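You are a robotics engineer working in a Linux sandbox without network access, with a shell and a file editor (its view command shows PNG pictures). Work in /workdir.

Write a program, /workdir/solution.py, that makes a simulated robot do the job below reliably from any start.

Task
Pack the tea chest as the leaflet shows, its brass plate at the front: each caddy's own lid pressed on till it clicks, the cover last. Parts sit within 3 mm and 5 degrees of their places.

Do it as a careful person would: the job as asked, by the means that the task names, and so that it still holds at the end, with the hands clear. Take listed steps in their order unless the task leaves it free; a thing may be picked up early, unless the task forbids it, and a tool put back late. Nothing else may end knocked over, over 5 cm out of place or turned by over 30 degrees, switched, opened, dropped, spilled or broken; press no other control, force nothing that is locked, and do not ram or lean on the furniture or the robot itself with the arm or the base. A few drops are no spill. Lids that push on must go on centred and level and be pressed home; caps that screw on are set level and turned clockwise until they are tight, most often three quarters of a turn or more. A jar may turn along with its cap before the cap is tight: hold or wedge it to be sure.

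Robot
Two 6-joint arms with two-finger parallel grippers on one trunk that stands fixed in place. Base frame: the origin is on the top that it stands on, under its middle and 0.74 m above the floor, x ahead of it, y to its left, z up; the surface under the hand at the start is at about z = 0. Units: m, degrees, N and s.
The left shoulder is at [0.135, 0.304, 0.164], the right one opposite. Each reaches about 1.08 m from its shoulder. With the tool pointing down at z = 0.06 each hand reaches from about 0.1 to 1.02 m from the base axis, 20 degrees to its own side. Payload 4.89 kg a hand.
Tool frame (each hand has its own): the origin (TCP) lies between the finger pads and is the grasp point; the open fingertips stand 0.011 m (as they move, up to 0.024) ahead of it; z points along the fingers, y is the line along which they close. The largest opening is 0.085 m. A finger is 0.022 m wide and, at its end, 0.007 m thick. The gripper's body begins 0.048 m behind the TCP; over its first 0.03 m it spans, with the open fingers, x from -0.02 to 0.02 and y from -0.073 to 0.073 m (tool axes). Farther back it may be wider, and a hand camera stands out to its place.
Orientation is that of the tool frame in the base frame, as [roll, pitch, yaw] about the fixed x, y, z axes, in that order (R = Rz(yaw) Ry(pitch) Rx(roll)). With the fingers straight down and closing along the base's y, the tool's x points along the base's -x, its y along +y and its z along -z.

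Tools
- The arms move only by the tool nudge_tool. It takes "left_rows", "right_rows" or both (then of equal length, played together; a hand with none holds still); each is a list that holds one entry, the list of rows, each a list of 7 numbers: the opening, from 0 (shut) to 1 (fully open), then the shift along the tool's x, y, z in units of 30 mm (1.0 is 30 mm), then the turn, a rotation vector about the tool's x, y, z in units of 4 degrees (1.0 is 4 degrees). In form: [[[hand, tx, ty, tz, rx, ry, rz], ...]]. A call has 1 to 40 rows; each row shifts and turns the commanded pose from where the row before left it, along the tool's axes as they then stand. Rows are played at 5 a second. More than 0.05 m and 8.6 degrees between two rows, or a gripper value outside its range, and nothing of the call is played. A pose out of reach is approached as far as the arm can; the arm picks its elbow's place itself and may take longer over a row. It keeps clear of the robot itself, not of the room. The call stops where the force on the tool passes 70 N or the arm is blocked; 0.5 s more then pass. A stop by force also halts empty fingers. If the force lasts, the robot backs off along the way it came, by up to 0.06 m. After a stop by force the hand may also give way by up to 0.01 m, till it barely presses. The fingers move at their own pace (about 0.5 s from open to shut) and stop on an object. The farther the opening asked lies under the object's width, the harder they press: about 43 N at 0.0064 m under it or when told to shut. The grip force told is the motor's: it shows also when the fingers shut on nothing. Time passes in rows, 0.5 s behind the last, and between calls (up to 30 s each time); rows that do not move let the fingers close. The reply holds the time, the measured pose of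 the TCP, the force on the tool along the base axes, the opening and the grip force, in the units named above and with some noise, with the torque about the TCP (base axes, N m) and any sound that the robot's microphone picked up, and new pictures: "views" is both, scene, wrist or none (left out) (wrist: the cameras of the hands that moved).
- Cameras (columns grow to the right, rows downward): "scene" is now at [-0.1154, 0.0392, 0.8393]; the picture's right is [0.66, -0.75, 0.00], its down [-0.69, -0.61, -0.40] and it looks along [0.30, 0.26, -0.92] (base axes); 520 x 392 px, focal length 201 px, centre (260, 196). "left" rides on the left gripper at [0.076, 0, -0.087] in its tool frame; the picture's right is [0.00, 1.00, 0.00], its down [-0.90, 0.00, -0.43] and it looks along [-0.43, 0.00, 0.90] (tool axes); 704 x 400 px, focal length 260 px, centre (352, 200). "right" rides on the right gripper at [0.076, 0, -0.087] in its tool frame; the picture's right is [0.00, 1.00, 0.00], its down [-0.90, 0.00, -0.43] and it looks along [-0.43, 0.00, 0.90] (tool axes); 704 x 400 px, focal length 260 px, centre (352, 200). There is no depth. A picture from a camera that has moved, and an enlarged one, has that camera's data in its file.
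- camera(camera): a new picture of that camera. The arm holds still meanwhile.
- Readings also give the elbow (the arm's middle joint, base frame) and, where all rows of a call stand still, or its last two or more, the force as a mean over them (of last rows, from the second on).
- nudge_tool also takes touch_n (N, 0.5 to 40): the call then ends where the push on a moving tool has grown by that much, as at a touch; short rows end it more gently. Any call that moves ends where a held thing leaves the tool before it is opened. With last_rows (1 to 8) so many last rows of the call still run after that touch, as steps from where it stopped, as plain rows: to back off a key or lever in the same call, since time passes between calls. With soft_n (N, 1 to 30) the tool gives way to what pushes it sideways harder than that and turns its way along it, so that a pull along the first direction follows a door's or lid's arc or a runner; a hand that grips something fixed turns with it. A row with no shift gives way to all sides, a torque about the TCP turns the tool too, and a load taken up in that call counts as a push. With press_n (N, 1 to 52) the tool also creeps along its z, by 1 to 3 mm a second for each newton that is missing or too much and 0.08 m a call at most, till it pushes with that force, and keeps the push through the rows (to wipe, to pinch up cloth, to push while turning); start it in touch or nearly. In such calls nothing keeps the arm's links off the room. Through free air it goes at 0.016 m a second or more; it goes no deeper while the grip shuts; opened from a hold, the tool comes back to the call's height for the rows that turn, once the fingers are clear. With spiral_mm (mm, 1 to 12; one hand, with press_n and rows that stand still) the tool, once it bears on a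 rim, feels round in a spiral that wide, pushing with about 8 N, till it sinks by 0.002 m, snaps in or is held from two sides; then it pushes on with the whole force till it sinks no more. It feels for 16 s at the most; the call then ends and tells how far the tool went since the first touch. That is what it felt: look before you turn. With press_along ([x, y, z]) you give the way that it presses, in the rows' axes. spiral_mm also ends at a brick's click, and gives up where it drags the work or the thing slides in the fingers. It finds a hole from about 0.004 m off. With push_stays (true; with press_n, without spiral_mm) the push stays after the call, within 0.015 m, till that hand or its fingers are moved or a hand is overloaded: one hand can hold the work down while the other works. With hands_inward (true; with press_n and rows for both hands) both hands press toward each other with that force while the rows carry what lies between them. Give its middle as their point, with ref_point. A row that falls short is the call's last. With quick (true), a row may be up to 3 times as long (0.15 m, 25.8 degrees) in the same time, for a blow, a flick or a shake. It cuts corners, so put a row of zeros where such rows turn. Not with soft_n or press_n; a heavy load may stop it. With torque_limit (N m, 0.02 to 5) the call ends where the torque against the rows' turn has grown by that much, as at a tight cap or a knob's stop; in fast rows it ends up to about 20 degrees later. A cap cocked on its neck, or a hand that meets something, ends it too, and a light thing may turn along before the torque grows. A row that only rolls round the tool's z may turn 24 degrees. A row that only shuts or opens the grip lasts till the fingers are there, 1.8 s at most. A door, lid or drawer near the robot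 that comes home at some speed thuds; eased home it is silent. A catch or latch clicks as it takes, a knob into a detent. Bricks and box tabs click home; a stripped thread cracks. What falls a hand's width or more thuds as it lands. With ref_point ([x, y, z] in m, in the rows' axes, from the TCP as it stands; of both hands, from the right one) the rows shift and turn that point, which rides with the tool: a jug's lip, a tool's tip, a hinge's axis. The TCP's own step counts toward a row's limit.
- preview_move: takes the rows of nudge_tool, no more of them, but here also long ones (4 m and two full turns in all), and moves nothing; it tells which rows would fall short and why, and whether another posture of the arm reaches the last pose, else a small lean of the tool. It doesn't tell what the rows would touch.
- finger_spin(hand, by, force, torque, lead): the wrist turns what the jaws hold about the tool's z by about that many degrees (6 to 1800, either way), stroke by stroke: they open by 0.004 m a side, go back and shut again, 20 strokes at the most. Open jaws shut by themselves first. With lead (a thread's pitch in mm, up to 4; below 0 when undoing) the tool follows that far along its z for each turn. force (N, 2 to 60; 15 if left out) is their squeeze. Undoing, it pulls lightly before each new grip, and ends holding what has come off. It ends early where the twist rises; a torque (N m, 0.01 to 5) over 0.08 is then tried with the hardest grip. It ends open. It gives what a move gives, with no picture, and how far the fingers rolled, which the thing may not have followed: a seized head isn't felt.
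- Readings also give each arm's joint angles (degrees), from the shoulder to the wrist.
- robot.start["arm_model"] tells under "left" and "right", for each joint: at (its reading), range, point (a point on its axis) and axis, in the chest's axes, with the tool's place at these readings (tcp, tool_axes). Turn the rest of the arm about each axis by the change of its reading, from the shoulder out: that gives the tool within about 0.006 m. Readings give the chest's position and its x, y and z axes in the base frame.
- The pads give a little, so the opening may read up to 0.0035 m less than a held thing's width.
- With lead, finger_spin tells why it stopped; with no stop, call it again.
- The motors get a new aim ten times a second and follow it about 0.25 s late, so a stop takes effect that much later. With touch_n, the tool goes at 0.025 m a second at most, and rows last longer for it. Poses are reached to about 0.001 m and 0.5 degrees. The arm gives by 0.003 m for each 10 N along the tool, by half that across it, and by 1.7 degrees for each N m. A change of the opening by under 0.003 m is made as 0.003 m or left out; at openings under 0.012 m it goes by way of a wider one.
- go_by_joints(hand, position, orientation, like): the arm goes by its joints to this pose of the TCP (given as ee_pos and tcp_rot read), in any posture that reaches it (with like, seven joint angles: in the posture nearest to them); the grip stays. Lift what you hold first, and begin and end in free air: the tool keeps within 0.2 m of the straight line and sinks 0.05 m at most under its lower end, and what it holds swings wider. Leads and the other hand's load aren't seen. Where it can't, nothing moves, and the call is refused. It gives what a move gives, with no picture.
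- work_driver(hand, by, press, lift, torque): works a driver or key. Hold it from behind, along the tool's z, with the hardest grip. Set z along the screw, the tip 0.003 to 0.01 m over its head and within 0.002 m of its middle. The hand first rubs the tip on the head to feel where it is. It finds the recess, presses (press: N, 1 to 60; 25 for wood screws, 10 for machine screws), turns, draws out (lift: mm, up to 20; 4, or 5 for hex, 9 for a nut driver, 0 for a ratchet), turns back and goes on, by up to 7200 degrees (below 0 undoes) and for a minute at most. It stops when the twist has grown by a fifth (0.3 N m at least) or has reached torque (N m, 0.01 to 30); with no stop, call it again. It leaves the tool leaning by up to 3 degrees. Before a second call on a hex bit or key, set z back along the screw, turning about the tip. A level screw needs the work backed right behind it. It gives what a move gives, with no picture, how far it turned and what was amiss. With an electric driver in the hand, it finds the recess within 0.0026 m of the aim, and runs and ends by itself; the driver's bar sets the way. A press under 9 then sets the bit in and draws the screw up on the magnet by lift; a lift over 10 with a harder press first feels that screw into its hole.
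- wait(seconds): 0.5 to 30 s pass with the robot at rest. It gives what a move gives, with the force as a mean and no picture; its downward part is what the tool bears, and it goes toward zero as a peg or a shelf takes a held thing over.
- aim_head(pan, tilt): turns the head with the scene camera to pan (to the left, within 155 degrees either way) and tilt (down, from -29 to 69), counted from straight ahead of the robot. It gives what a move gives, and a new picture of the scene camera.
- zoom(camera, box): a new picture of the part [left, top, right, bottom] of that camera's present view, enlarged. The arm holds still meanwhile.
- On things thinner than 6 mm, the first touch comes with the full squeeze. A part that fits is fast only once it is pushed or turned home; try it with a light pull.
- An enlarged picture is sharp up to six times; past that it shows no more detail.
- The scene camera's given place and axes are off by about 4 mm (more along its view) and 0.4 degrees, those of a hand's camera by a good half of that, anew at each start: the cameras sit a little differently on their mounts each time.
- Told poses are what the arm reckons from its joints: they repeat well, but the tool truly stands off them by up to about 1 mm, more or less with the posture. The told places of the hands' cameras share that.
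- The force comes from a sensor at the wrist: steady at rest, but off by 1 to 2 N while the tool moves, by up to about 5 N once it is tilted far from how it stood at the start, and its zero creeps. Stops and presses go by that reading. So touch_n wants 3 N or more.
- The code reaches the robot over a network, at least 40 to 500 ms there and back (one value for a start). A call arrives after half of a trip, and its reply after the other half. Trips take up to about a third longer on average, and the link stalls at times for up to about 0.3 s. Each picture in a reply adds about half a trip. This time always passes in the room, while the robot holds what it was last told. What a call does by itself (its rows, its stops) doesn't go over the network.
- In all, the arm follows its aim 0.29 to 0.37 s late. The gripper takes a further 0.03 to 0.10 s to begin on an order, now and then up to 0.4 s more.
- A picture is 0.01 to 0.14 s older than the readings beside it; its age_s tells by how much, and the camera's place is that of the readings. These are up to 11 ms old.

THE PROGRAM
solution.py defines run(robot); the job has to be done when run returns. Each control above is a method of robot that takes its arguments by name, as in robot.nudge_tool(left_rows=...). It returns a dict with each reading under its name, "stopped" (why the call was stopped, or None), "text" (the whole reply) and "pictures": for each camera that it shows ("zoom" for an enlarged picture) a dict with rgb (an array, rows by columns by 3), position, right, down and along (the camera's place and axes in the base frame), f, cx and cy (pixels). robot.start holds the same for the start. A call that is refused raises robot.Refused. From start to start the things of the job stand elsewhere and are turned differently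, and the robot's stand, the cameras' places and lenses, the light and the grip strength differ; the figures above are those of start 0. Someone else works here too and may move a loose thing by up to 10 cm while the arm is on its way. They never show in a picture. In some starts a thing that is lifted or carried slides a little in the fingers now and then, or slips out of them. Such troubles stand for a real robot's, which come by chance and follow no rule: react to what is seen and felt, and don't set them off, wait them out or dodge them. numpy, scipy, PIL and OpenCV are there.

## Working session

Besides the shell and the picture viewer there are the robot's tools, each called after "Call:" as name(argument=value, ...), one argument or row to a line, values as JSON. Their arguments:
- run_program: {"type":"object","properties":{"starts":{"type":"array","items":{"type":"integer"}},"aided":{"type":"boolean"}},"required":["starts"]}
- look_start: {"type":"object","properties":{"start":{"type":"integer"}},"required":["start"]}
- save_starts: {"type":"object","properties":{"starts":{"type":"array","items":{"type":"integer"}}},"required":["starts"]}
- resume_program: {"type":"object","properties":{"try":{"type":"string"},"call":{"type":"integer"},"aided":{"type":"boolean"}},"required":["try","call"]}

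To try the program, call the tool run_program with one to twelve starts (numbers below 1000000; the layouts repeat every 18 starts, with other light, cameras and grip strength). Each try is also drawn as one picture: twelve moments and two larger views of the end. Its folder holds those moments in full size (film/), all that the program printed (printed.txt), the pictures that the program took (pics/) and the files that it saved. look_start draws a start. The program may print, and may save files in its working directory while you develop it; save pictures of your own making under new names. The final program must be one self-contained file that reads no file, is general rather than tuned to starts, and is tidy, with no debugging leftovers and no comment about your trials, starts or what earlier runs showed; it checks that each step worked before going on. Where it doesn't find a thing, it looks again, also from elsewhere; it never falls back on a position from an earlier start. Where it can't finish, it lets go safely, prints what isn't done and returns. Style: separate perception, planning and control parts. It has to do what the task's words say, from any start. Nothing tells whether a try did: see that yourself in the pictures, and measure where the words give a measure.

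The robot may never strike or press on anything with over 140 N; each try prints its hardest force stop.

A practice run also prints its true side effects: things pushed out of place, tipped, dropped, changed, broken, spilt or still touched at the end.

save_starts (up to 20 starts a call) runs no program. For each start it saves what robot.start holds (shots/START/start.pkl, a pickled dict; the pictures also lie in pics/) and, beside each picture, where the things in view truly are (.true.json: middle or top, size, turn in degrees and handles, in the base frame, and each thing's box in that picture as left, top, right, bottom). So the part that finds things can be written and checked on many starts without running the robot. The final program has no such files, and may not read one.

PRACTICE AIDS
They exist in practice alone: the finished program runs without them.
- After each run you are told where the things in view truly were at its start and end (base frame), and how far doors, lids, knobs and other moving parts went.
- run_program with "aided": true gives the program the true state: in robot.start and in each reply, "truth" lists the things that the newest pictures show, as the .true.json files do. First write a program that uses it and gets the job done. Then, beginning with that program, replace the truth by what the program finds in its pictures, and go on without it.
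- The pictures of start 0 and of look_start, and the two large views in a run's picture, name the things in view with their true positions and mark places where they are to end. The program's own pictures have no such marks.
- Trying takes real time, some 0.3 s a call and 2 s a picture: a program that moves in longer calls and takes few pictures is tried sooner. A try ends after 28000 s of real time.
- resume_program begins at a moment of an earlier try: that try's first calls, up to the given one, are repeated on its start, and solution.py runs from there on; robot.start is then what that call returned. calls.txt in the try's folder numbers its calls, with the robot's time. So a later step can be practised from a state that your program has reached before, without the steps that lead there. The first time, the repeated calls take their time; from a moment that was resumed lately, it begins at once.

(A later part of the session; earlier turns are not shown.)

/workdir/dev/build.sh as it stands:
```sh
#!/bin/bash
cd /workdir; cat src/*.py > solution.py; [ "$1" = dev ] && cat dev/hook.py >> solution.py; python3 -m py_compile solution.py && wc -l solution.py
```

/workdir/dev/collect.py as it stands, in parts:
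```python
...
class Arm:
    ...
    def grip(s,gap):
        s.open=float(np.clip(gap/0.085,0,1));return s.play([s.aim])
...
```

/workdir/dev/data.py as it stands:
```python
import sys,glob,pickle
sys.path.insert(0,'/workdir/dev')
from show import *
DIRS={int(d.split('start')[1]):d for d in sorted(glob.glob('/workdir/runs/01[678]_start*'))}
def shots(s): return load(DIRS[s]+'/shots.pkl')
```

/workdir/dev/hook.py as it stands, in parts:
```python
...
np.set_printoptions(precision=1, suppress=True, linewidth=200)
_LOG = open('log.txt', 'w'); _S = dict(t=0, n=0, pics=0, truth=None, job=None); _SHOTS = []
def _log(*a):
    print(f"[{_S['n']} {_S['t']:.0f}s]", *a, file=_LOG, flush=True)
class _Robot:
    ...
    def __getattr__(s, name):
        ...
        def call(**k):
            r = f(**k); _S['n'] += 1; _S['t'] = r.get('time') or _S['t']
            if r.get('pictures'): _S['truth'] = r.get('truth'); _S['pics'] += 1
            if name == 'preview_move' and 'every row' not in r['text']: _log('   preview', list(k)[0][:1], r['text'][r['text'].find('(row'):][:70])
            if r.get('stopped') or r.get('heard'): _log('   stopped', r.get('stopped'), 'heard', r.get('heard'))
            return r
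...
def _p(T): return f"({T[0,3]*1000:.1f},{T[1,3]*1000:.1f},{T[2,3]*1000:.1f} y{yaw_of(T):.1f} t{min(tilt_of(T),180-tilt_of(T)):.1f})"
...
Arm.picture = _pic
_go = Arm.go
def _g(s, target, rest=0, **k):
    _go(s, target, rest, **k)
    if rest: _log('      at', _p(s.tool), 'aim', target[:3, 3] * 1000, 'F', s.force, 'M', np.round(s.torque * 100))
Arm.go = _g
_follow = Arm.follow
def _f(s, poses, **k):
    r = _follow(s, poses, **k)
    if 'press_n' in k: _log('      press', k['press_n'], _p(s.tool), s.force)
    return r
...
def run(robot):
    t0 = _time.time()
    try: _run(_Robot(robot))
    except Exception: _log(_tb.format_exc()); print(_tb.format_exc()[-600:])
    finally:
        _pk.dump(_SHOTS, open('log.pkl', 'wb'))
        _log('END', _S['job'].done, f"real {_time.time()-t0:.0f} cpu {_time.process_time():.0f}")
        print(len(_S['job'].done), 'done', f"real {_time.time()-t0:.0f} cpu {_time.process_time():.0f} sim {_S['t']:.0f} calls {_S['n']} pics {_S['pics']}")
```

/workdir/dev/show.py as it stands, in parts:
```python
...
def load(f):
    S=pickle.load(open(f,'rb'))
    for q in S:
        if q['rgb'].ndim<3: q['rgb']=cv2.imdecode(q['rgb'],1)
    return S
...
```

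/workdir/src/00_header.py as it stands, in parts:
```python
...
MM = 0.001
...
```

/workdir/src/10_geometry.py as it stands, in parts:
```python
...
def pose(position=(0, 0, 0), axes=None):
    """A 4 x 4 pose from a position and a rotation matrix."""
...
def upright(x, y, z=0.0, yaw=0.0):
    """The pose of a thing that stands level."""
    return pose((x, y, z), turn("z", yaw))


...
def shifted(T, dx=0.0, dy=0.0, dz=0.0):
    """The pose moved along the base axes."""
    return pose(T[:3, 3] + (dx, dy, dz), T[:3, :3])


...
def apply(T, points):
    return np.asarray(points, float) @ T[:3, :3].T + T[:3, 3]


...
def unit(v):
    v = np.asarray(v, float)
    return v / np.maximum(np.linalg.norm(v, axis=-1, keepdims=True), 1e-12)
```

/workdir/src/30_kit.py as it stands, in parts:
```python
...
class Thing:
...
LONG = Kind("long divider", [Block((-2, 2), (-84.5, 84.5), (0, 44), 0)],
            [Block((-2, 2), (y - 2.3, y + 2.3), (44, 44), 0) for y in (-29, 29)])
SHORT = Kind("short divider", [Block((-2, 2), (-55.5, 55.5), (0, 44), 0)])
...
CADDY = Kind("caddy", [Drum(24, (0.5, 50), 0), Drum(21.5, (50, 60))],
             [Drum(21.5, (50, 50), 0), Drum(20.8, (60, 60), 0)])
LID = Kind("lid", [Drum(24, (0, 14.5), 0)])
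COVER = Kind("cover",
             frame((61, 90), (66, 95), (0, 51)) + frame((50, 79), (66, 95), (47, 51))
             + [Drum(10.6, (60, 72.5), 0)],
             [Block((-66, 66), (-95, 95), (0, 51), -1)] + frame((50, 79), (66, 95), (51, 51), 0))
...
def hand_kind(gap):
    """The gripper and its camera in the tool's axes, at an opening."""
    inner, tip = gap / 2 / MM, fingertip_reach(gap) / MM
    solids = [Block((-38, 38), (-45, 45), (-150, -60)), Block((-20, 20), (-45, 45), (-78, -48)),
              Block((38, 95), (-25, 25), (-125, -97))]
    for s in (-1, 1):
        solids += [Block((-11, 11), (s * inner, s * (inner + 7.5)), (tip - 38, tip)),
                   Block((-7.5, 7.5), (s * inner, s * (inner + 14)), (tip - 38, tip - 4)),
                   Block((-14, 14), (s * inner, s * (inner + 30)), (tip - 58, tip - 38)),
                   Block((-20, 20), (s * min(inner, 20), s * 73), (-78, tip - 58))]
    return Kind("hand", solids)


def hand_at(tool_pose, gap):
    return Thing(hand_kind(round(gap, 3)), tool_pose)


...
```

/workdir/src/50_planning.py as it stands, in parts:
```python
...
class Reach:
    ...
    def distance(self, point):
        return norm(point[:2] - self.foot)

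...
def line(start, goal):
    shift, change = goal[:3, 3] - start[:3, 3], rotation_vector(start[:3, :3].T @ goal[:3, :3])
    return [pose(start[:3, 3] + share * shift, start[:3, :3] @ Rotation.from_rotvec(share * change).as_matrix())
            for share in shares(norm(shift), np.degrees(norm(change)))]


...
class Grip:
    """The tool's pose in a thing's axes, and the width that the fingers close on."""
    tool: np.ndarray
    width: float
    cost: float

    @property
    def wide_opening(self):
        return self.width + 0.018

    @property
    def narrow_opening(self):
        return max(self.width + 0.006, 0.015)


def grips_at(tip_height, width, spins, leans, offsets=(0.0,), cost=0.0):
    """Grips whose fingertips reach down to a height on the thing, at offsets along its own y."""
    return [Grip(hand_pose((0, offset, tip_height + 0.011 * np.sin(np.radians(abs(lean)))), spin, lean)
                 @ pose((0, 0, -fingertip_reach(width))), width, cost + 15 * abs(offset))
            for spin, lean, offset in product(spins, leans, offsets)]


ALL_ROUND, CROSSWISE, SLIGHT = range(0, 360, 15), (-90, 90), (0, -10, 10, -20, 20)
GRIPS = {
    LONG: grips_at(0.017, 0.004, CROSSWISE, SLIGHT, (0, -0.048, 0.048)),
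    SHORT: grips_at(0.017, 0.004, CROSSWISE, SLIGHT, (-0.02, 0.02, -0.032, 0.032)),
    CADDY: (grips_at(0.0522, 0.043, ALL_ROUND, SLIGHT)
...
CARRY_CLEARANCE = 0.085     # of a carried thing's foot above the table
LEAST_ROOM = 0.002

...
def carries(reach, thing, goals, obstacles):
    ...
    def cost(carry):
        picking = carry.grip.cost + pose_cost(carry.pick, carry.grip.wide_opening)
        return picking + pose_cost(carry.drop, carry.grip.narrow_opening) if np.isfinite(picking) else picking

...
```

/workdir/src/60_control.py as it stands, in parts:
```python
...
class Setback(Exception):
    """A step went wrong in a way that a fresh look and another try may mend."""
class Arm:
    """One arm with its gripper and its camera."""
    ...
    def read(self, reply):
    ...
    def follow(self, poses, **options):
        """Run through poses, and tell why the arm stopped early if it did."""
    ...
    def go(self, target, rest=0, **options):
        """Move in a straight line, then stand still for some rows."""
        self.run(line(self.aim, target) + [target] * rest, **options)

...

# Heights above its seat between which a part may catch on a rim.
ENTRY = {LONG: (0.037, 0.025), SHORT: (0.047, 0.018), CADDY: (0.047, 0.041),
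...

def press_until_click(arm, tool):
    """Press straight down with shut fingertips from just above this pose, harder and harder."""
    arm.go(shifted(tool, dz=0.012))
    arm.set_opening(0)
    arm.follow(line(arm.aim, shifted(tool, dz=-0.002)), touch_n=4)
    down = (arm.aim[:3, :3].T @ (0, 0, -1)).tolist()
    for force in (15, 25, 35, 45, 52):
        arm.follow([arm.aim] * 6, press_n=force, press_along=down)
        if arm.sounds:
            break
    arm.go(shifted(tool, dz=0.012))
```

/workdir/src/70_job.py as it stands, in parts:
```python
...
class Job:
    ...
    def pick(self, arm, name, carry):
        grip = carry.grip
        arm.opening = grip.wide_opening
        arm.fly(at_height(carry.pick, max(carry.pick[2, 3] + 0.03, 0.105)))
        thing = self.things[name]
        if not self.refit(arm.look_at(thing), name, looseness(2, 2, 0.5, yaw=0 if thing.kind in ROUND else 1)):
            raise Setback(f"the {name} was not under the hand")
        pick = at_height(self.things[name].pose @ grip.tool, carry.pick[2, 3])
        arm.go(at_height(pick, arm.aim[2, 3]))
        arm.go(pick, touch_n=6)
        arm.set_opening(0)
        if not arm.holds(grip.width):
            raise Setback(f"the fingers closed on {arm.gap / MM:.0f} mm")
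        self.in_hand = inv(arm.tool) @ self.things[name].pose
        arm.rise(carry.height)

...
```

```bash
cd /workdir && wc -l src/*; cat > dev/t.py <<'EOF'
exec(open('/workdir/dev/core.py').read())
exec(open('/workdir/src/50_planning.py').read())
import json
for s in range(18):
    D={}
    for f in glob.glob(f'/workdir/shots/{s}/**/*.true.json',recursive=True):
        j=json.load(open(f));j=j if isinstance(j,list) else j.get('things',j)
        for t in j: D[t['name']]=t
    c=D['chest cover'];l=D['long divider'];T=Thing(COVER,upright(*c['centre'][:2],0,c['yaw']+90))
    print(s,l['centre'][:2],c['centre'][:2],c['yaw'],[round(min(b.distance(apply(inv(T.pose),[l['centre'][0],l['centre'][1]+o,0.04])) for b in COVER.solids)*1000) for o in (-.06,0,.06)])
EOF
python3 dev/t.py
```

```text
   20 src/00_header.py
   72 src/10_geometry.py
  105 src/20_shapes.py
   94 src/30_kit.py
  189 src/40_perception.py
  219 src/45_finding.py
  223 src/50_planning.py
  164 src/60_control.py
  306 src/70_job.py
 1392 total
0 [0.237, 0.62] [0.339, 0.668] -96.0 [33, 30, 37]
1 [0.287, 0.62] [0.414, 0.61] -95.0 [56, 61, 67]
2 [0.287, 0.62] [0.384, 0.649] -83.0 [41, 34, 26]
3 [0.287, 0.22] [0.394, 0.247] -82.0 [52, 44, 35]
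4 [0.287, 0.22] [0.4, 0.222] -92.0 [45, 47, 49]
5 [0.287, 0.22] [0.383, 0.329] 93.0 [79, 37, 32]
6 [0.287, 0.22] [0.374, 0.201] -90.0 [21, 21, 21]
7 [0.287, 0.67] [0.385, 0.643] -90.0 [32, 32, 32]
8 [0.337, 0.27] [0.436, 0.259] -93.0 [30, 33, 37]
9 [0.337, 0.67] [0.431, 0.669] -96.0 [21, 28, 34]
10 [0.287, 0.22] [0.389, 0.218] -85.0 [41, 35, 30]
11 [0.337, 0.27] [0.424, 0.285] -89.0 [22, 21, 20]
12 [0.337, 0.27] [0.435, 0.262] -95.0 [27, 32, 38]
13 [0.287, 0.67] [0.407, 0.68] -90.0 [54, 54, 54]
14 [0.337, 0.27] [0.447, 0.267] -78.0 [53, 41, 28]
15 [0.337, 0.27] [0.433, 0.262] -86.0 [33, 29, 25]
16 [0.287, 0.22] [0.376, 0.217] -92.0 [21, 23, 25]
17 [0.287, 0.22] [0.409, 0.239] -94.0 [50, 54, 59]
```

```bash
cd /workdir && python3 - <<'EOF'
p='src/50_planning.py';s=open(p).read()
s=s.replace('''    """The tool's pose in a thing's axes, and the width that the fingers close on."""
    tool: np.ndarray
    width: float
    cost: float

    @property
    def wide_opening(self):
        return self.width + 0.018

    @property
    def narrow_opening(self):
        return max(self.width + 0.006, 0.015)
''','''    """The tool's pose in a thing's axes, the width that the fingers close on, and their opening before."""
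    tool: np.ndarray
    width: float
    opening: float
    cost: float

    @property
    def release_opening(self):
        return self.width + 0.007
''')
s=s.replace('''width, cost + 15 * abs(offset))
            for spin, lean, offset in product(spins, leans, offsets)]''','''
                 width, width + spare, cost + 15 * abs(offset) + (spare < 0.01))
            for spin, lean, offset, spare in product(spins, leans, offsets, (0.016, 0.005))]''').replace("(width))), \n","(width))),\n")
s=s.replace("carry.grip.wide_opening","carry.grip.opening").replace("narrow_opening","release_opening").replace("(-0.02, 0.02, -0.032, 0.032)","(-0.022, 0.022, -0.034, 0.034)").replace("LEAST_ROOM = 0.002","LEAST_ROOM = 0.001")
open(p,'w').write(s)
p='src/70_job.py';s=open(p).read()
s=s.replace("grip.wide_opening","grip.opening").replace("narrow_opening","release_opening")
open(p,'w').write(s)
p='src/30_kit.py';s=open(p).read()
s=s.replace("(inner + 14))","(inner + 13.5))").replace("hand_kind(round(gap, 3))","hand_kind(round(float(gap), 3))")
open(p,'w').write(s)
EOF
dev/build.sh dev
```

```text
1468 solution.py
```

Call:
run_program(
  starts=[4],
  aided=true,
)

```text
start 4: the program ran to its end; ended at 330 s after 178 calls; force stops 0; side effects: chest short1 is still touched; picture: runs/019_start4/film.png
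truly, at the start (base frame, m): long divider middle [0.287, 0.22, 0.026], turned -90.0 degrees; short divider middle [0.247, 0.22, 0.026], turned -90.0 degrees; short divider middle [0.207, 0.22, 0.026], turned -90.0 degrees; green tea caddy middle [0.285, -0.24, 0.03], turned -86.0 degrees; red tea caddy middle [0.141, -0.29, 0.03], turned -101.0 degrees; yellow tea caddy middle [0.285, -0.168, 0.03], turned -99.0 degrees; blue tea caddy middle [0.135, -0.069, 0.03], turned -78.0 degrees; white tea caddy middle [0.273, -0.34, 0.03], turned -104.0 degrees; black tea caddy middle [0.2, -0.18, 0.03], turned -121.0 degrees; chest cover middle [0.4, 0.222, 0.037], turned -92.0 degrees; green caddy lid middle [0.456, -0.308, 0.008], turned -89.0 degrees; red caddy lid middle [0.366, -0.166, 0.008], turned -91.0 degrees; yellow caddy lid middle [0.436, -0.112, 0.008], turned -81.0 degrees; blue caddy lid middle [0.373, -0.271, 0.008], turned -87.0 degrees; white caddy lid middle [0.435, -0.183, 0.008], turned -99.0 degrees; black caddy lid middle [0.413, -0.015, 0.008], turned -71.0 degrees
truly, at the end (base frame, m): long divider middle [0.287, -0.014, 0.03], turned 90.0 degrees; short divider middle [0.287, 0.015, 0.03], turned -180.0 degrees; short divider middle [0.287, -0.043, 0.03], turned -180.0 degrees; green tea caddy middle [0.285, -0.24, 0.03], turned -86.0 degrees; red tea caddy middle [0.141, -0.29, 0.03], turned -101.0 degrees; yellow tea caddy middle [0.285, -0.168, 0.03], turned -99.0 degrees; blue tea caddy middle [0.135, -0.069, 0.03], turned -78.0 degrees; white tea caddy middle [0.273, -0.34, 0.03], turned -104.0 degrees; black tea caddy middle [0.2, -0.18, 0.03], turned -121.0 degrees; chest cover middle [0.4, 0.222, 0.037], turned -92.0 degrees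; green caddy lid middle [0.456, -0.308, 0.008], turned -89.0 degrees; red caddy lid middle [0.366, -0.166, 0.008], turned -91.0 degrees; yellow caddy lid middle [0.436, -0.112, 0.008], turned -81.0 degrees; blue caddy lid middle [0.373, -0.271, 0.008], turned -87.0 degrees; white caddy lid middle [0.435, -0.183, 0.008], turned -99.0 degrees; black caddy lid middle [0.413, -0.015, 0.008], turned -71.0 degrees
second short divider: it met no seat
2 done real 435 cpu 9 sim 330 calls 178 pics 23
```

```bash
cd /workdir; cut -c1-190 runs/019_start4/log.txt | grep -v '  at ' | head -120; grep '  at ' runs/019_start4/log.txt | sed -n '1,22p;76,90p' | cut -c1-150
```

```text
[0 0s] search 
[4 7s]  picture#0 left (199.4,199.7,359.7 y0.0 t0.1) f428
[7 11s]  picture#1 left (340.0,200.7,360.1 y0.0 t0.1) f428
[11 21s]  picture#2 right (200.2,-199.7,360.1 y-0.1 t0.2) f428
[14 25s]  picture#3 right (340.4,-199.8,360.1 y-0.1 t0.1) f428
[17 30s]  picture#4 right (272.8,-16.4,155.8 y-0.1 t0.0) f577
[20 34s]  picture#5 right (281.8,-1.1,155.6 y-60.1 t0.0) f363
[23 39s]  picture#6 right (282.2,-32.5,155.9 y59.7 t0.1) f363
[23 39s]   fit#6 mount_error_from chest 0.83 (289.2,-15.7,-0.4 y-0.2 t0.0) moved[-1.2  1.1 -0.4] 
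[23 39s]   fit#6 mount_error_from chest 0.88 (288.6,-16.3,0.2 y-0.2 t0.0) moved[-1.8  0.6  0.2] 
[23 39s]   fit#6 mount_error_from chest 0.96 (289.4,-15.0,0.1 y-0.2 t0.0) moved[-1.   1.8  0.1] 
[26 43s]  picture#7 right (206.4,-16.4,152.2 y-0.2 t0.0) f620
[30 54s]  picture#8 left (272.6,-16.6,155.4 y0.1 t0.2) f575
[33 57s]  picture#9 left (282.1,-1.6,155.2 y-59.9 t0.2) f362
[36 63s]  picture#10 left (282.3,-31.7,155.4 y60.3 t0.2) f362
[36 63s]   fit#10 mount_error_from chest 0.87 (288.3,-14.0,0.8 y0.0 t0.0) moved[-2.1  2.8  0.8] 
[36 63s]   fit#10 mount_error_from chest 0.86 (289.7,-14.2,1.0 y0.0 t0.0) moved[-0.7  2.6  1. ] 
[36 63s]   fit#10 mount_error_from chest 0.96 (286.8,-15.3,1.4 y0.0 t0.0) moved[-3.6  1.5  1.4] 
[39 67s]  picture#11 left (231.1,222.8,157.5 y0.1 t0.2) f620
[39 67s] examine long divider
[42 70s]  picture#12 left (270.1,220.1,160.3 y0.1 t0.1) f620
[42 70s]   fit#12 refit long divider 0.75 (288.2,219.7,4.0 y-0.0 t0.0) moved[ 0.2 -0.   0. ] err[ 1.2 -0.3  0. ] dyaw -0.0 tilt 0 long
[42 70s] plan long divider 
[43 70s]   -> left pick (288.2,219.7,44.9 y90.0 t0.0) drop (288.6,-15.6,48.9 y-90.0 t0.0) w 0.004
[43 70s] pick left long divider 
[45 75s]  picture#13 left (288.7,220.0,104.7 y90.0 t0.0) f361
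[45 75s]   fit#13 refit long divider 0.87 (288.3,220.0,4.1 y0.1 t0.0) moved[0.1 0.3 0.1] err[1.3 0.  0.1] dyaw 0.1 tilt 0 long
[49 84s]   gap 0.004
[52 90s]  picture#14 left (288.4,-50.2,141.3 y-89.9 t0.1) f260
[52 90s]   fit#14 fit_held long divider 0.78 (288.5,-52.9,101.0 y-179.8 t0.3) moved[ 0.6 -2.3  0. ] err[ 0.5 -1.8  0. ] dyaw 0.2 tilt 0 long
[52 90s]   fit#14 refit chest 0.80 (288.4,-15.5,-0.0 y0.1 t0.0) moved[-0.2  0.2 -0. ] 
[78 143s] release left long divider 
[80 146s] check_seated long divider
[83 151s]  picture#15 left (273.1,-24.2,155.7 y29.8 t0.1) f399
[83 151s]   fit#15 refit chest 0.81 (288.8,-15.4,-0.2 y0.0 t0.0) moved[ 0.4  0.  -0.2] 
[83 151s]   fit#15 refit long divider 0.71 (289.6,-14.7,6.1 y-179.9 t0.0) moved[ 1.2  0.7 -1.8] err[ 2.6 -0.7 -1.9] dyaw 0.1 tilt 0 long
[83 151s] examine first short divider
[86 154s]  picture#16 left (231.1,220.2,160.1 y-0.2 t0.4) f620
[86 154s]   fit#16 refit short divider 0.89 (248.3,219.8,4.0 y-0.0 t0.0) moved[0.2 0.1 0. ] err[ 1.3 -0.2  0. ] dyaw -0.0 tilt 0 short
[86 154s] plan first short divider 
[87 154s]   -> left pick (248.3,197.8,44.9 y90.0 t0.0) drop (266.8,13.5,48.7 y0.0 t0.0) w 0.004
[87 154s] pick left first short divider 
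[89 160s]  picture#17 left (248.0,198.4,104.9 y89.8 t0.1) f529
[89 160s]   fit#17 refit short divider 0.95 (248.1,219.6,3.9 y0.1 t0.0) moved[-0.2 -0.2 -0.1] err[ 1.1 -0.4 -0.1] dyaw 0.1 tilt 0 short
[93 168s]   gap 0.004
[96 172s]  picture#18 left (302.1,14.2,141.6 y0.1 t0.3) f295
[96 172s]   fit#18 fit_held short divider 0.89 (325.6,12.4,102.7 y-90.1 t1.7) moved[ 1.5 -1.8  1.7] err[ 1.  -1.5  1.7] dyaw -0.1 tilt 0 short
[96 172s]   fit#18 refit chest 0.92 (288.7,-15.3,0.1 y0.0 t0.0) moved[-0.1  0.1  0.3] 
[128 237s] release left first short divider 
[130 241s] check_seated first short divider
[133 243s]  picture#19 left (271.8,-24.6,154.8 y30.0 t0.2) f399
[133 243s]   fit#19 refit chest 0.81 (288.9,-15.3,-0.1 y0.1 t0.0) moved[ 0.2  0.  -0.2] 
[133 243s]   fit#19 refit short divider 0.80 (288.8,14.0,8.5 y-90.0 t0.0) moved[0.1 0.3 0.4] err[ 1.8 -1.   0.5] dyaw 0.0 tilt 0 short
[133 243s] examine second short divider
[136 247s]  picture#20 left (192.1,210.5,160.0 y30.0 t0.2) f620
[136 247s]   fit#20 refit short divider 0.90 (208.8,219.9,4.0 y-0.0 t0.0) moved[0.7 0.1 0. ] err[ 1.8 -0.1  0. ] dyaw -0.0 tilt 0 short
[136 247s] plan second short divider 
[137 247s]   -> left pick (208.8,197.9,44.9 y90.0 t0.0) drop (266.9,-44.3,48.8 y0.1 t0.0) w 0.004
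[137 247s] pick left second short divider 
[139 252s]  picture#21 left (208.4,198.4,105.3 y90.0 t0.2) f530
[139 252s]   fit#21 refit short divider 0.96 (208.4,220.1,3.8 y0.1 t0.0) moved[-0.4  0.1 -0.2] err[ 1.4  0.1 -0.2] dyaw 0.1 tilt 0 short
[143 260s]   gap 0.004
[146 264s]  picture#22 left (301.9,-44.0,140.5 y0.1 t0.1) f296
[146 264s]   fit#22 fit_held short divider 0.90 (325.5,-45.3,99.0 y-89.8 t0.6) moved[ 1.4 -1.3 -0.2] err[ 2.3 -0.3  0. ] dyaw 0.2 tilt 0 short
[146 264s]   fit#22 refit chest 0.88 (288.5,-15.1,0.1 y0.1 t0.0) moved[-0.4  0.2  0.2] 
[178 330s] END ['long divider', 'first short divider'] real 435 cpu 9
[54 94s]       at (288.6,-13.3,89.4 y-90.3 t0.1) aim [288.3 -13.   88.3] F [ 0.4 -0.3  0.1] M [ 0.  4. -1.]
[55 96s]       at (288.6,-13.1,86.4 y-90.3 t0.1) aim [288.3 -13.   85.3] F [ 0.3  0.4 -0.1] M [-4.  2.  1.]
[56 98s]       at (288.7,-13.1,84.6 y-90.3 t0.1) aim [288.3 -13.   83.8] F [ 0.6  0.1 -0.7] M [1. 6. 1.]
[57 100s]       at (288.5,-13.3,83.5 y-90.3 t0.1) aim [288.3 -13.   82.3] F [ 0.2  0.1 -0.6] M [-2.  2.  0.]
[58 102s]       at (288.7,-13.3,81.4 y-90.3 t0.1) aim [288.3 -13.   80.8] F [ 0.7 -0.1 -0.2] M [ 7. 10.  0.]
[59 104s]       at (288.7,-13.3,80.5 y-90.3 t0.1) aim [288.3 -13.   79.3] F [ 0.6 -0.3 -0.6] M [11.  2.  1.]
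[60 106s]       at (288.8,-13.1,78.3 y-90.3 t0.1) aim [288.3 -13.   77.8] F [ 0.9 -0.1 -0.3] M [ 1. 10.  1.]
[61 108s]       at (288.5,-13.2,77.5 y-90.3 t0.1) aim [288.3 -13.   76.3] F [0.5 0.1 0.3] M [-1.  8.  3.]
[62 110s]       at (288.7,-13.4,76.6 y-90.2 t0.5) aim [288.3 -13.   74.8] F [-0.6 -1.   3.6] M [27.  2.  8.]
[63 112s]       at (288.7,-13.4,76.5 y-90.2 t0.4) aim [288.3 -14.   74.8] F [-0.8 -1.1  3.5] M [26.  3.  8.]
[64 114s]       at (288.9,-13.4,76.5 y-90.2 t0.5) aim [289.3 -13.   74.8] F [-3.1 -3.1  3.6] M [26. 16.  9.]
[65 116s]       at (287.6,-13.2,75.1 y-90.3 t0.1) aim [287.3 -13.   74.8] F [0.6 0.  0.4] M [-2. -2.  4.]
[66 118s]       at (287.9,-13.3,74.1 y-90.3 t0.1) aim [287.3 -13.   73.3] F [0.6 0.6 0.5] M [-5.  4.  3.]
[67 121s]       at (287.9,-13.3,69.7 y-90.3 t0.1) aim [287.3 -13.   69.3] F [ 0.1  0.6 -0.1] M [-7. -6.  1.]
[68 123s]       at (288.0,-13.1,66.1 y-90.3 t0.1) aim [287.3 -13.   65.3] F [ 0.3  0.3 -0.3] M [2. 2. 2.]
[69 125s]       at (287.8,-13.2,62.2 y-90.3 t0.1) aim [287.3 -13.   61.3] F [-0.2 -0.2  0.2] M [ 9. -5.  3.]
[70 127s]       at (287.8,-13.2,58.3 y-90.3 t0.1) aim [287.3 -13.   57.3] F [ 0.4 -0.5  0.7] M [5. 4. 2.]
[71 129s]       at (288.0,-13.4,53.9 y-90.3 t0.1) aim [287.3 -13.   53.3] F [ 0.3 -0.5  0. ] M [4. 5. 4.]
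[72 131s]       at (287.8,-13.1,50.8 y-90.3 t0.1) aim [287.3 -13.   50.3] F [ 0.3 -0.4  0.4] M [1. 3. 3.]
[73 133s]       at (288.1,-13.3,49.7 y-90.3 t0.1) aim [287.3 -13.   49.3] F [ 0.3 -0.1  0.3] M [3. 5. 4.]
[74 135s]       at (287.9,-13.2,48.6 y-90.3 t0.1) aim [287.3 -13.   48.3] F [ 0.2 -0.2  0.5] M [ 7. -1.  4.]
[75 137s]       at (287.9,-13.2,48.6 y-90.3 t0.1) aim [287.3 -13.   47.3] F [ 0.1 -0.3  0.5] M [8. 0. 5.]
[169 311s]       at (265.6,-43.1,67.6 y0.1 t0.5) aim [265.4 -42.7  67.9] F [0.4 0.4 0.2] M [ 0.  3. -1.]
[170 314s]       at (265.4,-43.1,64.6 y0.1 t0.5) aim [265.4 -42.7  63.9] F [ 0.1 -0.3 -0.3] M [ 5. -4.  1.]
[171 316s]       at (265.5,-43.2,60.3 y0.1 t0.5) aim [265.4 -42.7  59.9] F [-0.4 -0.5 -0.2] M [ 6. -6.  1.]
[172 318s]       at (265.2,-43.5,56.9 y0.1 t0.3) aim [265.4 -42.7  55.9] F [ 2.2 -0.1  0.9] M [ 0. -7.  0.]
[173 320s]       at (265.3,-43.0,51.6 y0.1 t0.5) aim [265.4 -42.7  51.9] F [-0.1 -0.9  0.3] M [  9. -14.  -2.]
[174 322s]       at (265.3,-42.9,50.7 y0.1 t0.5) aim [265.4 -42.7  50.9] F [-0.4 -0.4  0.3] M [  5. -11.   0.]
[175 324s]       at (265.2,-43.1,50.0 y0.1 t0.4) aim [265.4 -42.7  49.9] F [-0.7 -0.1  1.1] M [ -2. -15.  -1.]
[176 326s]       at (265.2,-43.2,49.7 y0.1 t0.2) aim [265.4 -42.7  48.9] F [-1.2  0.1  2.6] M [  2. -27.  -1.]
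[177 328s]       at (265.0,-43.1,49.4 y0.2 t0.1) aim [265.4 -42.7  47.9] F [-2.   0.3  4.9] M [  2. -34.   3.]
[178 330s]       at (265.2,-43.1,49.3 y0.2 t0.1) aim [265.4 -42.7  46.9] F [-1.5  0.3  4.8] M [  1. -38.   2.]
```

```bash
cd /workdir && sed -n '1,6p;54,58p' runs/019_start4/calls.txt | cut -c1-200; ls -l --time-style=full-iso runs/019_start4/pics | awk '{print $7,$9}' | grep png | sed -n '4,30p' | tr '\n' ' '; for d in runs/018_start*; do ls -ld --time-style=full-iso $d/film.png | awk '{printf "%s ", substr($7,1,8)}'; done; uptime
```

```text
1 3.3 s nudge_tool
2 3.7 s preview_move
3 6.9 s nudge_tool
4 7.3 s zoom
5 9.2 s preview_move
6 11.3 s nudge_tool
54 94.0 s nudge_tool
55 96.0 s nudge_tool
56 98.1 s nudge_tool
57 100.1 s nudge_tool
58 102.2 s nudge_tool
00:00:00.000000000 005_zoom.png 00:00:00.000000000 008_zoom.png 00:00:00.000000000 013_zoom.png 00:00:00.000000000 017_zoom.png 00:00:00.000000000 021_zoom.png 00:00:00.000000000 024_zoom.png 00:00:00.000000000 028_zoom.png 00:00:00.000000000 031_zoom.png 00:00:00.000000000 036_zoom.png 00:00:00.000000000 040_zoom.png 00:00:00.000000000 044_zoom.png 00:00:00.000000000 047_zoom.png 00:00:00.000000000 051_zoom.png 00:00:00.000000000 055_zoom.png 00:00:00.000000000 064_zoom.png 00:00:00.000000000 103_zoom.png 00:00:00.000000000 107_zoom.png 00:00:00.000000000 110_zoom.png 00:00:00.000000000 118_zoom.png 00:00:00.000000000 161_zoom.png 00:00:00.000000000 165_zoom.png 00:00:00.000000000 168_zoom.png 00:00:00.000000000 176_zoom.png 00:00:00 00:00:00 00:00:00 00:00:00 00:00:00 00:00:00 00:00:00 00:00:00 00:00:00 00:00:00  22:26:45 up  2:15,  0 users,  load average: 0.01, 0.03, 0.06
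```

```bash
cd /workdir && python3 - <<'EOF'
p='src/60_control.py';s=open(p).read()
i=s.index('# Heights above its seat');j=s.index('def press_until_click')
s=s[:i]+'''# Heights above its seat at which a part may catch on a rim.
RIMS = {LONG: (0.034, 0.0285), SHORT: (0.044, 0.034, 0.0285, 0.022), CADDY: (0.044,), LID: (0.010,), COVER: (0.008,)}
SEATED_WITHIN = 0.0028
FEELING_STEPS = 1.1 * MM * np.array([step for step in product(range(-2, 3), repeat=2) if any(step)])


def feel_into_seat(arm, seat, kind):
    """Lower a held part until it rests, trying each rim gently. Where it catches, feel round for the way in."""
    arm.go(shifted(seat, dz=RIMS[kind][0] + 0.005), rest=4)
    unloaded, aside = arm.force, np.zeros(2)

    def push_at(offset, height, **options):
        target = shifted(seat, *offset, height)
        arm.follow(line(arm.aim, target) + [target] * 2, **options)
        return arm.force[2] - unloaded[2]

    for height in [rim - beyond for rim in RIMS[kind] for beyond in (0.0013, 0.003)]:
        push = push_at(aside, height)
        if push > 2.2:
            off_rim = unit(np.cross(arm.torque, (0, 0, 1))[:2])
            hint = 0.2 * np.clip((arm.force - unloaded)[:2], -1, 1) + 0.05 * off_rim
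            steps = sorted(FEELING_STEPS, key=lambda step: norm(step) - step @ hint)
            aside = next((aside + step for step in steps if push_at(aside + step, height) < push / 2), None)
            if aside is None:
                raise Setback("it caught on a rim")
    push_at(aside, 0.002, touch_n=7)
    for height in np.arange(0, -0.007, -0.0015):
        if push_at(aside, max(height, arm.tool[2, 3] - seat[2, 3] - 0.003)) > 3.2:
            break
    if abs(arm.tool[2, 3] - seat[2, 3]) > SEATED_WITHIN:
        raise Setback(f"it came to rest {(arm.tool[2, 3] - seat[2, 3]) / MM:.0f} mm above its seat")


'''+s[j:]
open(p,'w').write(s)
p='src/70_job.py';s=open(p).read()
s=s.replace('''        self.in_hand = inv(arm.tool) @ self.things[name].pose
        arm.rise''','''        self.in_hand = centred_between_fingers(inv(arm.tool) @ self.things[name].pose, grip)
        arm.rise''')
open(p,'w').write(s)
p='src/50_planning.py';s=open(p).read()
s=s.replace('''ALL_ROUND, CROSSWISE''','''def centred_between_fingers(in_hand, grip):
    """A thing's pose in the tool's axes once the closing fingers have lined it up."""
    x, _, z = in_hand[:3, 3]
    return pose((x, 0, z), grip.tool[:3, :3].T)


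ALL_ROUND, CROSSWISE''')
open(p,'w').write(s)
p='dev/hook.py';s=open(p).read()
s=s.replace("            r = f(**k); _S['n'] += 1; _S['t'] = r.get('time') or _S['t']\n","""            t0, s0 = _time.time(), _S['t']; r = f(**k); _S['n'] += 1; _S['t'] = r.get('time') or _S['t']
            a = _T.setdefault(name + ('/short' if name == 'nudge_tool' and _S['t'] - s0 < 2.6 else ''), [0, 0, 0]); a[0] += 1; a[1] += _time.time() - t0; a[2] += _S['t'] - s0
""").replace("_SHOTS = []","_SHOTS = []; _T = {}").replace("_log('END',","_log({k: [round(x) for x in v] for k, v in _T.items()}); _log('END',")
s=s.replace('''_go = Arm.go
def _g(s, target, rest=0, **k):
    _go(s, target, rest, **k)
    if rest: _log('      at', _p(s.tool), 'aim', target[:3, 3] * 1000, 'F', s.force, 'M', np.round(s.torque * 100))
Arm.go = _g
''','').replace("    if 'press_n' in k: _log('      press', k['press_n'], _p(s.tool), s.force)","    if len(poses) > 1 and poses[-1] is poses[-2] or k: _log('      at', _p(s.tool), 'aim', poses[-1][:3, 3] * 1000, 'F', s.force, 'M', np.round(s.torque * 100), *k.values())")
open(p,'w').write(s)
EOF
dev/build.sh dev
```

```text
1469 solution.py
```

Call:
run_program(
  starts=[4,7],
  aided=true,
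)

```text
start 4: the program ran to its end; ended at 812 s after 526 calls; force stops 0; side effects: none; picture: runs/020_start4/film.png
truly, at the start (base frame, m): long divider middle [0.287, 0.22, 0.026], turned -90.0 degrees; short divider middle [0.247, 0.22, 0.026], turned -90.0 degrees; short divider middle [0.207, 0.22, 0.026], turned -90.0 degrees; green tea caddy middle [0.285, -0.24, 0.03], turned -86.0 degrees; red tea caddy middle [0.141, -0.29, 0.03], turned -101.0 degrees; yellow tea caddy middle [0.285, -0.168, 0.03], turned -99.0 degrees; blue tea caddy middle [0.135, -0.069, 0.03], turned -78.0 degrees; white tea caddy middle [0.273, -0.34, 0.03], turned -104.0 degrees; black tea caddy middle [0.2, -0.18, 0.03], turned -121.0 degrees; chest cover middle [0.4, 0.222, 0.037], turned -92.0 degrees; green caddy lid middle [0.456, -0.308, 0.008], turned -89.0 degrees; red caddy lid middle [0.366, -0.166, 0.008], turned -91.0 degrees; yellow caddy lid middle [0.436, -0.112, 0.008], turned -81.0 degrees; blue caddy lid middle [0.373, -0.271, 0.008], turned -87.0 degrees; white caddy lid middle [0.435, -0.183, 0.008], turned -99.0 degrees; black caddy lid middle [0.413, -0.015, 0.008], turned -71.0 degrees
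truly, at the end (base frame, m): long divider middle [0.287, -0.015, 0.03], turned -90.0 degrees; short divider middle [0.287, 0.013, 0.03], turned 180.0 degrees; short divider middle [0.288, -0.045, 0.03], turned 180.0 degrees; green tea caddy middle [0.317, 0.042, 0.038], turned -91.0 degrees; red tea caddy middle [0.316, -0.015, 0.038], turned -92.0 degrees; yellow tea caddy middle [0.316, -0.074, 0.038], turned -90.0 degrees; blue tea caddy middle [0.259, 0.042, 0.038], turned -90.0 degrees; white tea caddy middle [0.259, -0.016, 0.038], turned -90.0 degrees; black tea caddy middle [0.259, -0.074, 0.038], turned -90.0 degrees; chest cover middle [0.287, -0.015, 0.071], turned -90.0 degrees; green caddy lid middle [0.317, 0.042, 0.066], turned -44.0 degrees; red caddy lid middle [0.316, -0.015, 0.066], turned -1.0 degrees; yellow caddy lid middle [0.316, -0.074, 0.066], turned -82.0 degrees; blue caddy lid middle [0.259, 0.042, 0.066], turned -42.0 degrees; white caddy lid middle [0.259, -0.016, 0.066], turned -55.0 degrees; black caddy lid middle [0.259, -0.074, 0.066], turned -27.0 degrees
cover: the cover was not where it had been
16 done real 925 cpu 20 sim 811 calls 526 pics 79

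start 7: the program ran to its end; ended at 129 s after 99 calls; force stops 0; side effects: chest short0 is still touched; picture: runs/020_start7/film.png
truly, at the start (base frame, m): long divider middle [0.287, 0.67, 0.026], turned -90.0 degrees; short divider middle [0.247, 0.67, 0.026], turned -90.0 degrees; short divider middle [0.207, 0.67, 0.026], turned -90.0 degrees; green tea caddy middle [0.302, 0.204, 0.03], turned -95.0 degrees; red tea caddy middle [0.091, 0.168, 0.03], turned -69.0 degrees; yellow tea caddy middle [0.298, 0.285, 0.03], turned -81.0 degrees; blue tea caddy middle [0.156, 0.3, 0.03], turned -79.0 degrees; white tea caddy middle [0.266, 0.124, 0.03], turned -54.0 degrees; black tea caddy middle [0.188, 0.172, 0.03], turned -88.0 degrees; chest cover middle [0.385, 0.643, 0.037], turned -90.0 degrees; green caddy lid middle [0.442, 0.133, 0.008], turned -92.0 degrees; red caddy lid middle [0.375, 0.285, 0.008], turned -8.0 degrees; yellow caddy lid middle [0.408, 0.355, 0.008], turned 92.0 degrees; blue caddy lid middle [0.392, 0.203, 0.008], turned -90.0 degrees; white caddy lid middle [0.448, 0.271, 0.008], turned -96.0 degrees; black caddy lid middle [0.405, 0.43, 0.008], turned -111.0 degrees
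truly, at the end (base frame, m): long divider middle [0.286, 0.435, 0.03], turned -90.0 degrees; short divider middle [0.288, 0.464, 0.046], turned 180.0 degrees; short divider middle [0.207, 0.67, 0.026], turned -90.0 degrees; green tea caddy middle [0.302, 0.204, 0.03], turned -95.0 degrees; red tea caddy middle [0.091, 0.168, 0.03], turned -69.0 degrees; yellow tea caddy middle [0.298, 0.285, 0.03], turned -81.0 degrees; blue tea caddy middle [0.156, 0.3, 0.03], turned -79.0 degrees; white tea caddy middle [0.266, 0.124, 0.03], turned -54.0 degrees; black tea caddy middle [0.188, 0.172, 0.03], turned -88.0 degrees; chest cover middle [0.385, 0.643, 0.037], turned -90.0 degrees; green caddy lid middle [0.442, 0.133, 0.008], turned -92.0 degrees; red caddy lid middle [0.375, 0.285, 0.008], turned -8.0 degrees; yellow caddy lid middle [0.408, 0.355, 0.008], turned 92.0 degrees; blue caddy lid middle [0.392, 0.203, 0.008], turned -90.0 degrees; white caddy lid middle [0.448, 0.271, 0.008], turned -96.0 degrees; black caddy lid middle [0.405, 0.43, 0.008], turned -111.0 degrees
first short divider: it came to rest 18 mm above its seat
1 done real 151 cpu 10 sim 129 calls 99 pics 19
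```

```bash
cd /workdir; ls runs | tail -3; for d in runs/020_*; do grep -E 'SETBACK|END|zoom|Error' $d/log.txt | cut -c1-250; done
```

```text
019_start4
020_start4
020_start7
[501 777s] SETBACK examine the cover was not where it had been
[526 811s] {'nudge_tool': [84, 217, 322], 'preview_move': [79, 43, 0], 'zoom': [79, 59, 0], 'nudge_tool/short': [284, 587, 489]}
[526 811s] END ['long divider', 'first short divider', 'second short divider', 'green caddy', 'red caddy', 'yellow caddy', 'blue caddy', 'white caddy', 'black caddy', 'green lid', 'red lid', 'yellow lid', 'blue lid', 'white lid', 'black lid', 'cover'
[99 129s] {'nudge_tool': [22, 54, 79], 'preview_move': [19, 6, 0], 'zoom': [19, 10, 0], 'nudge_tool/short': [39, 71, 50]}
[99 129s] END ['long divider'] real 151 cpu 10
```

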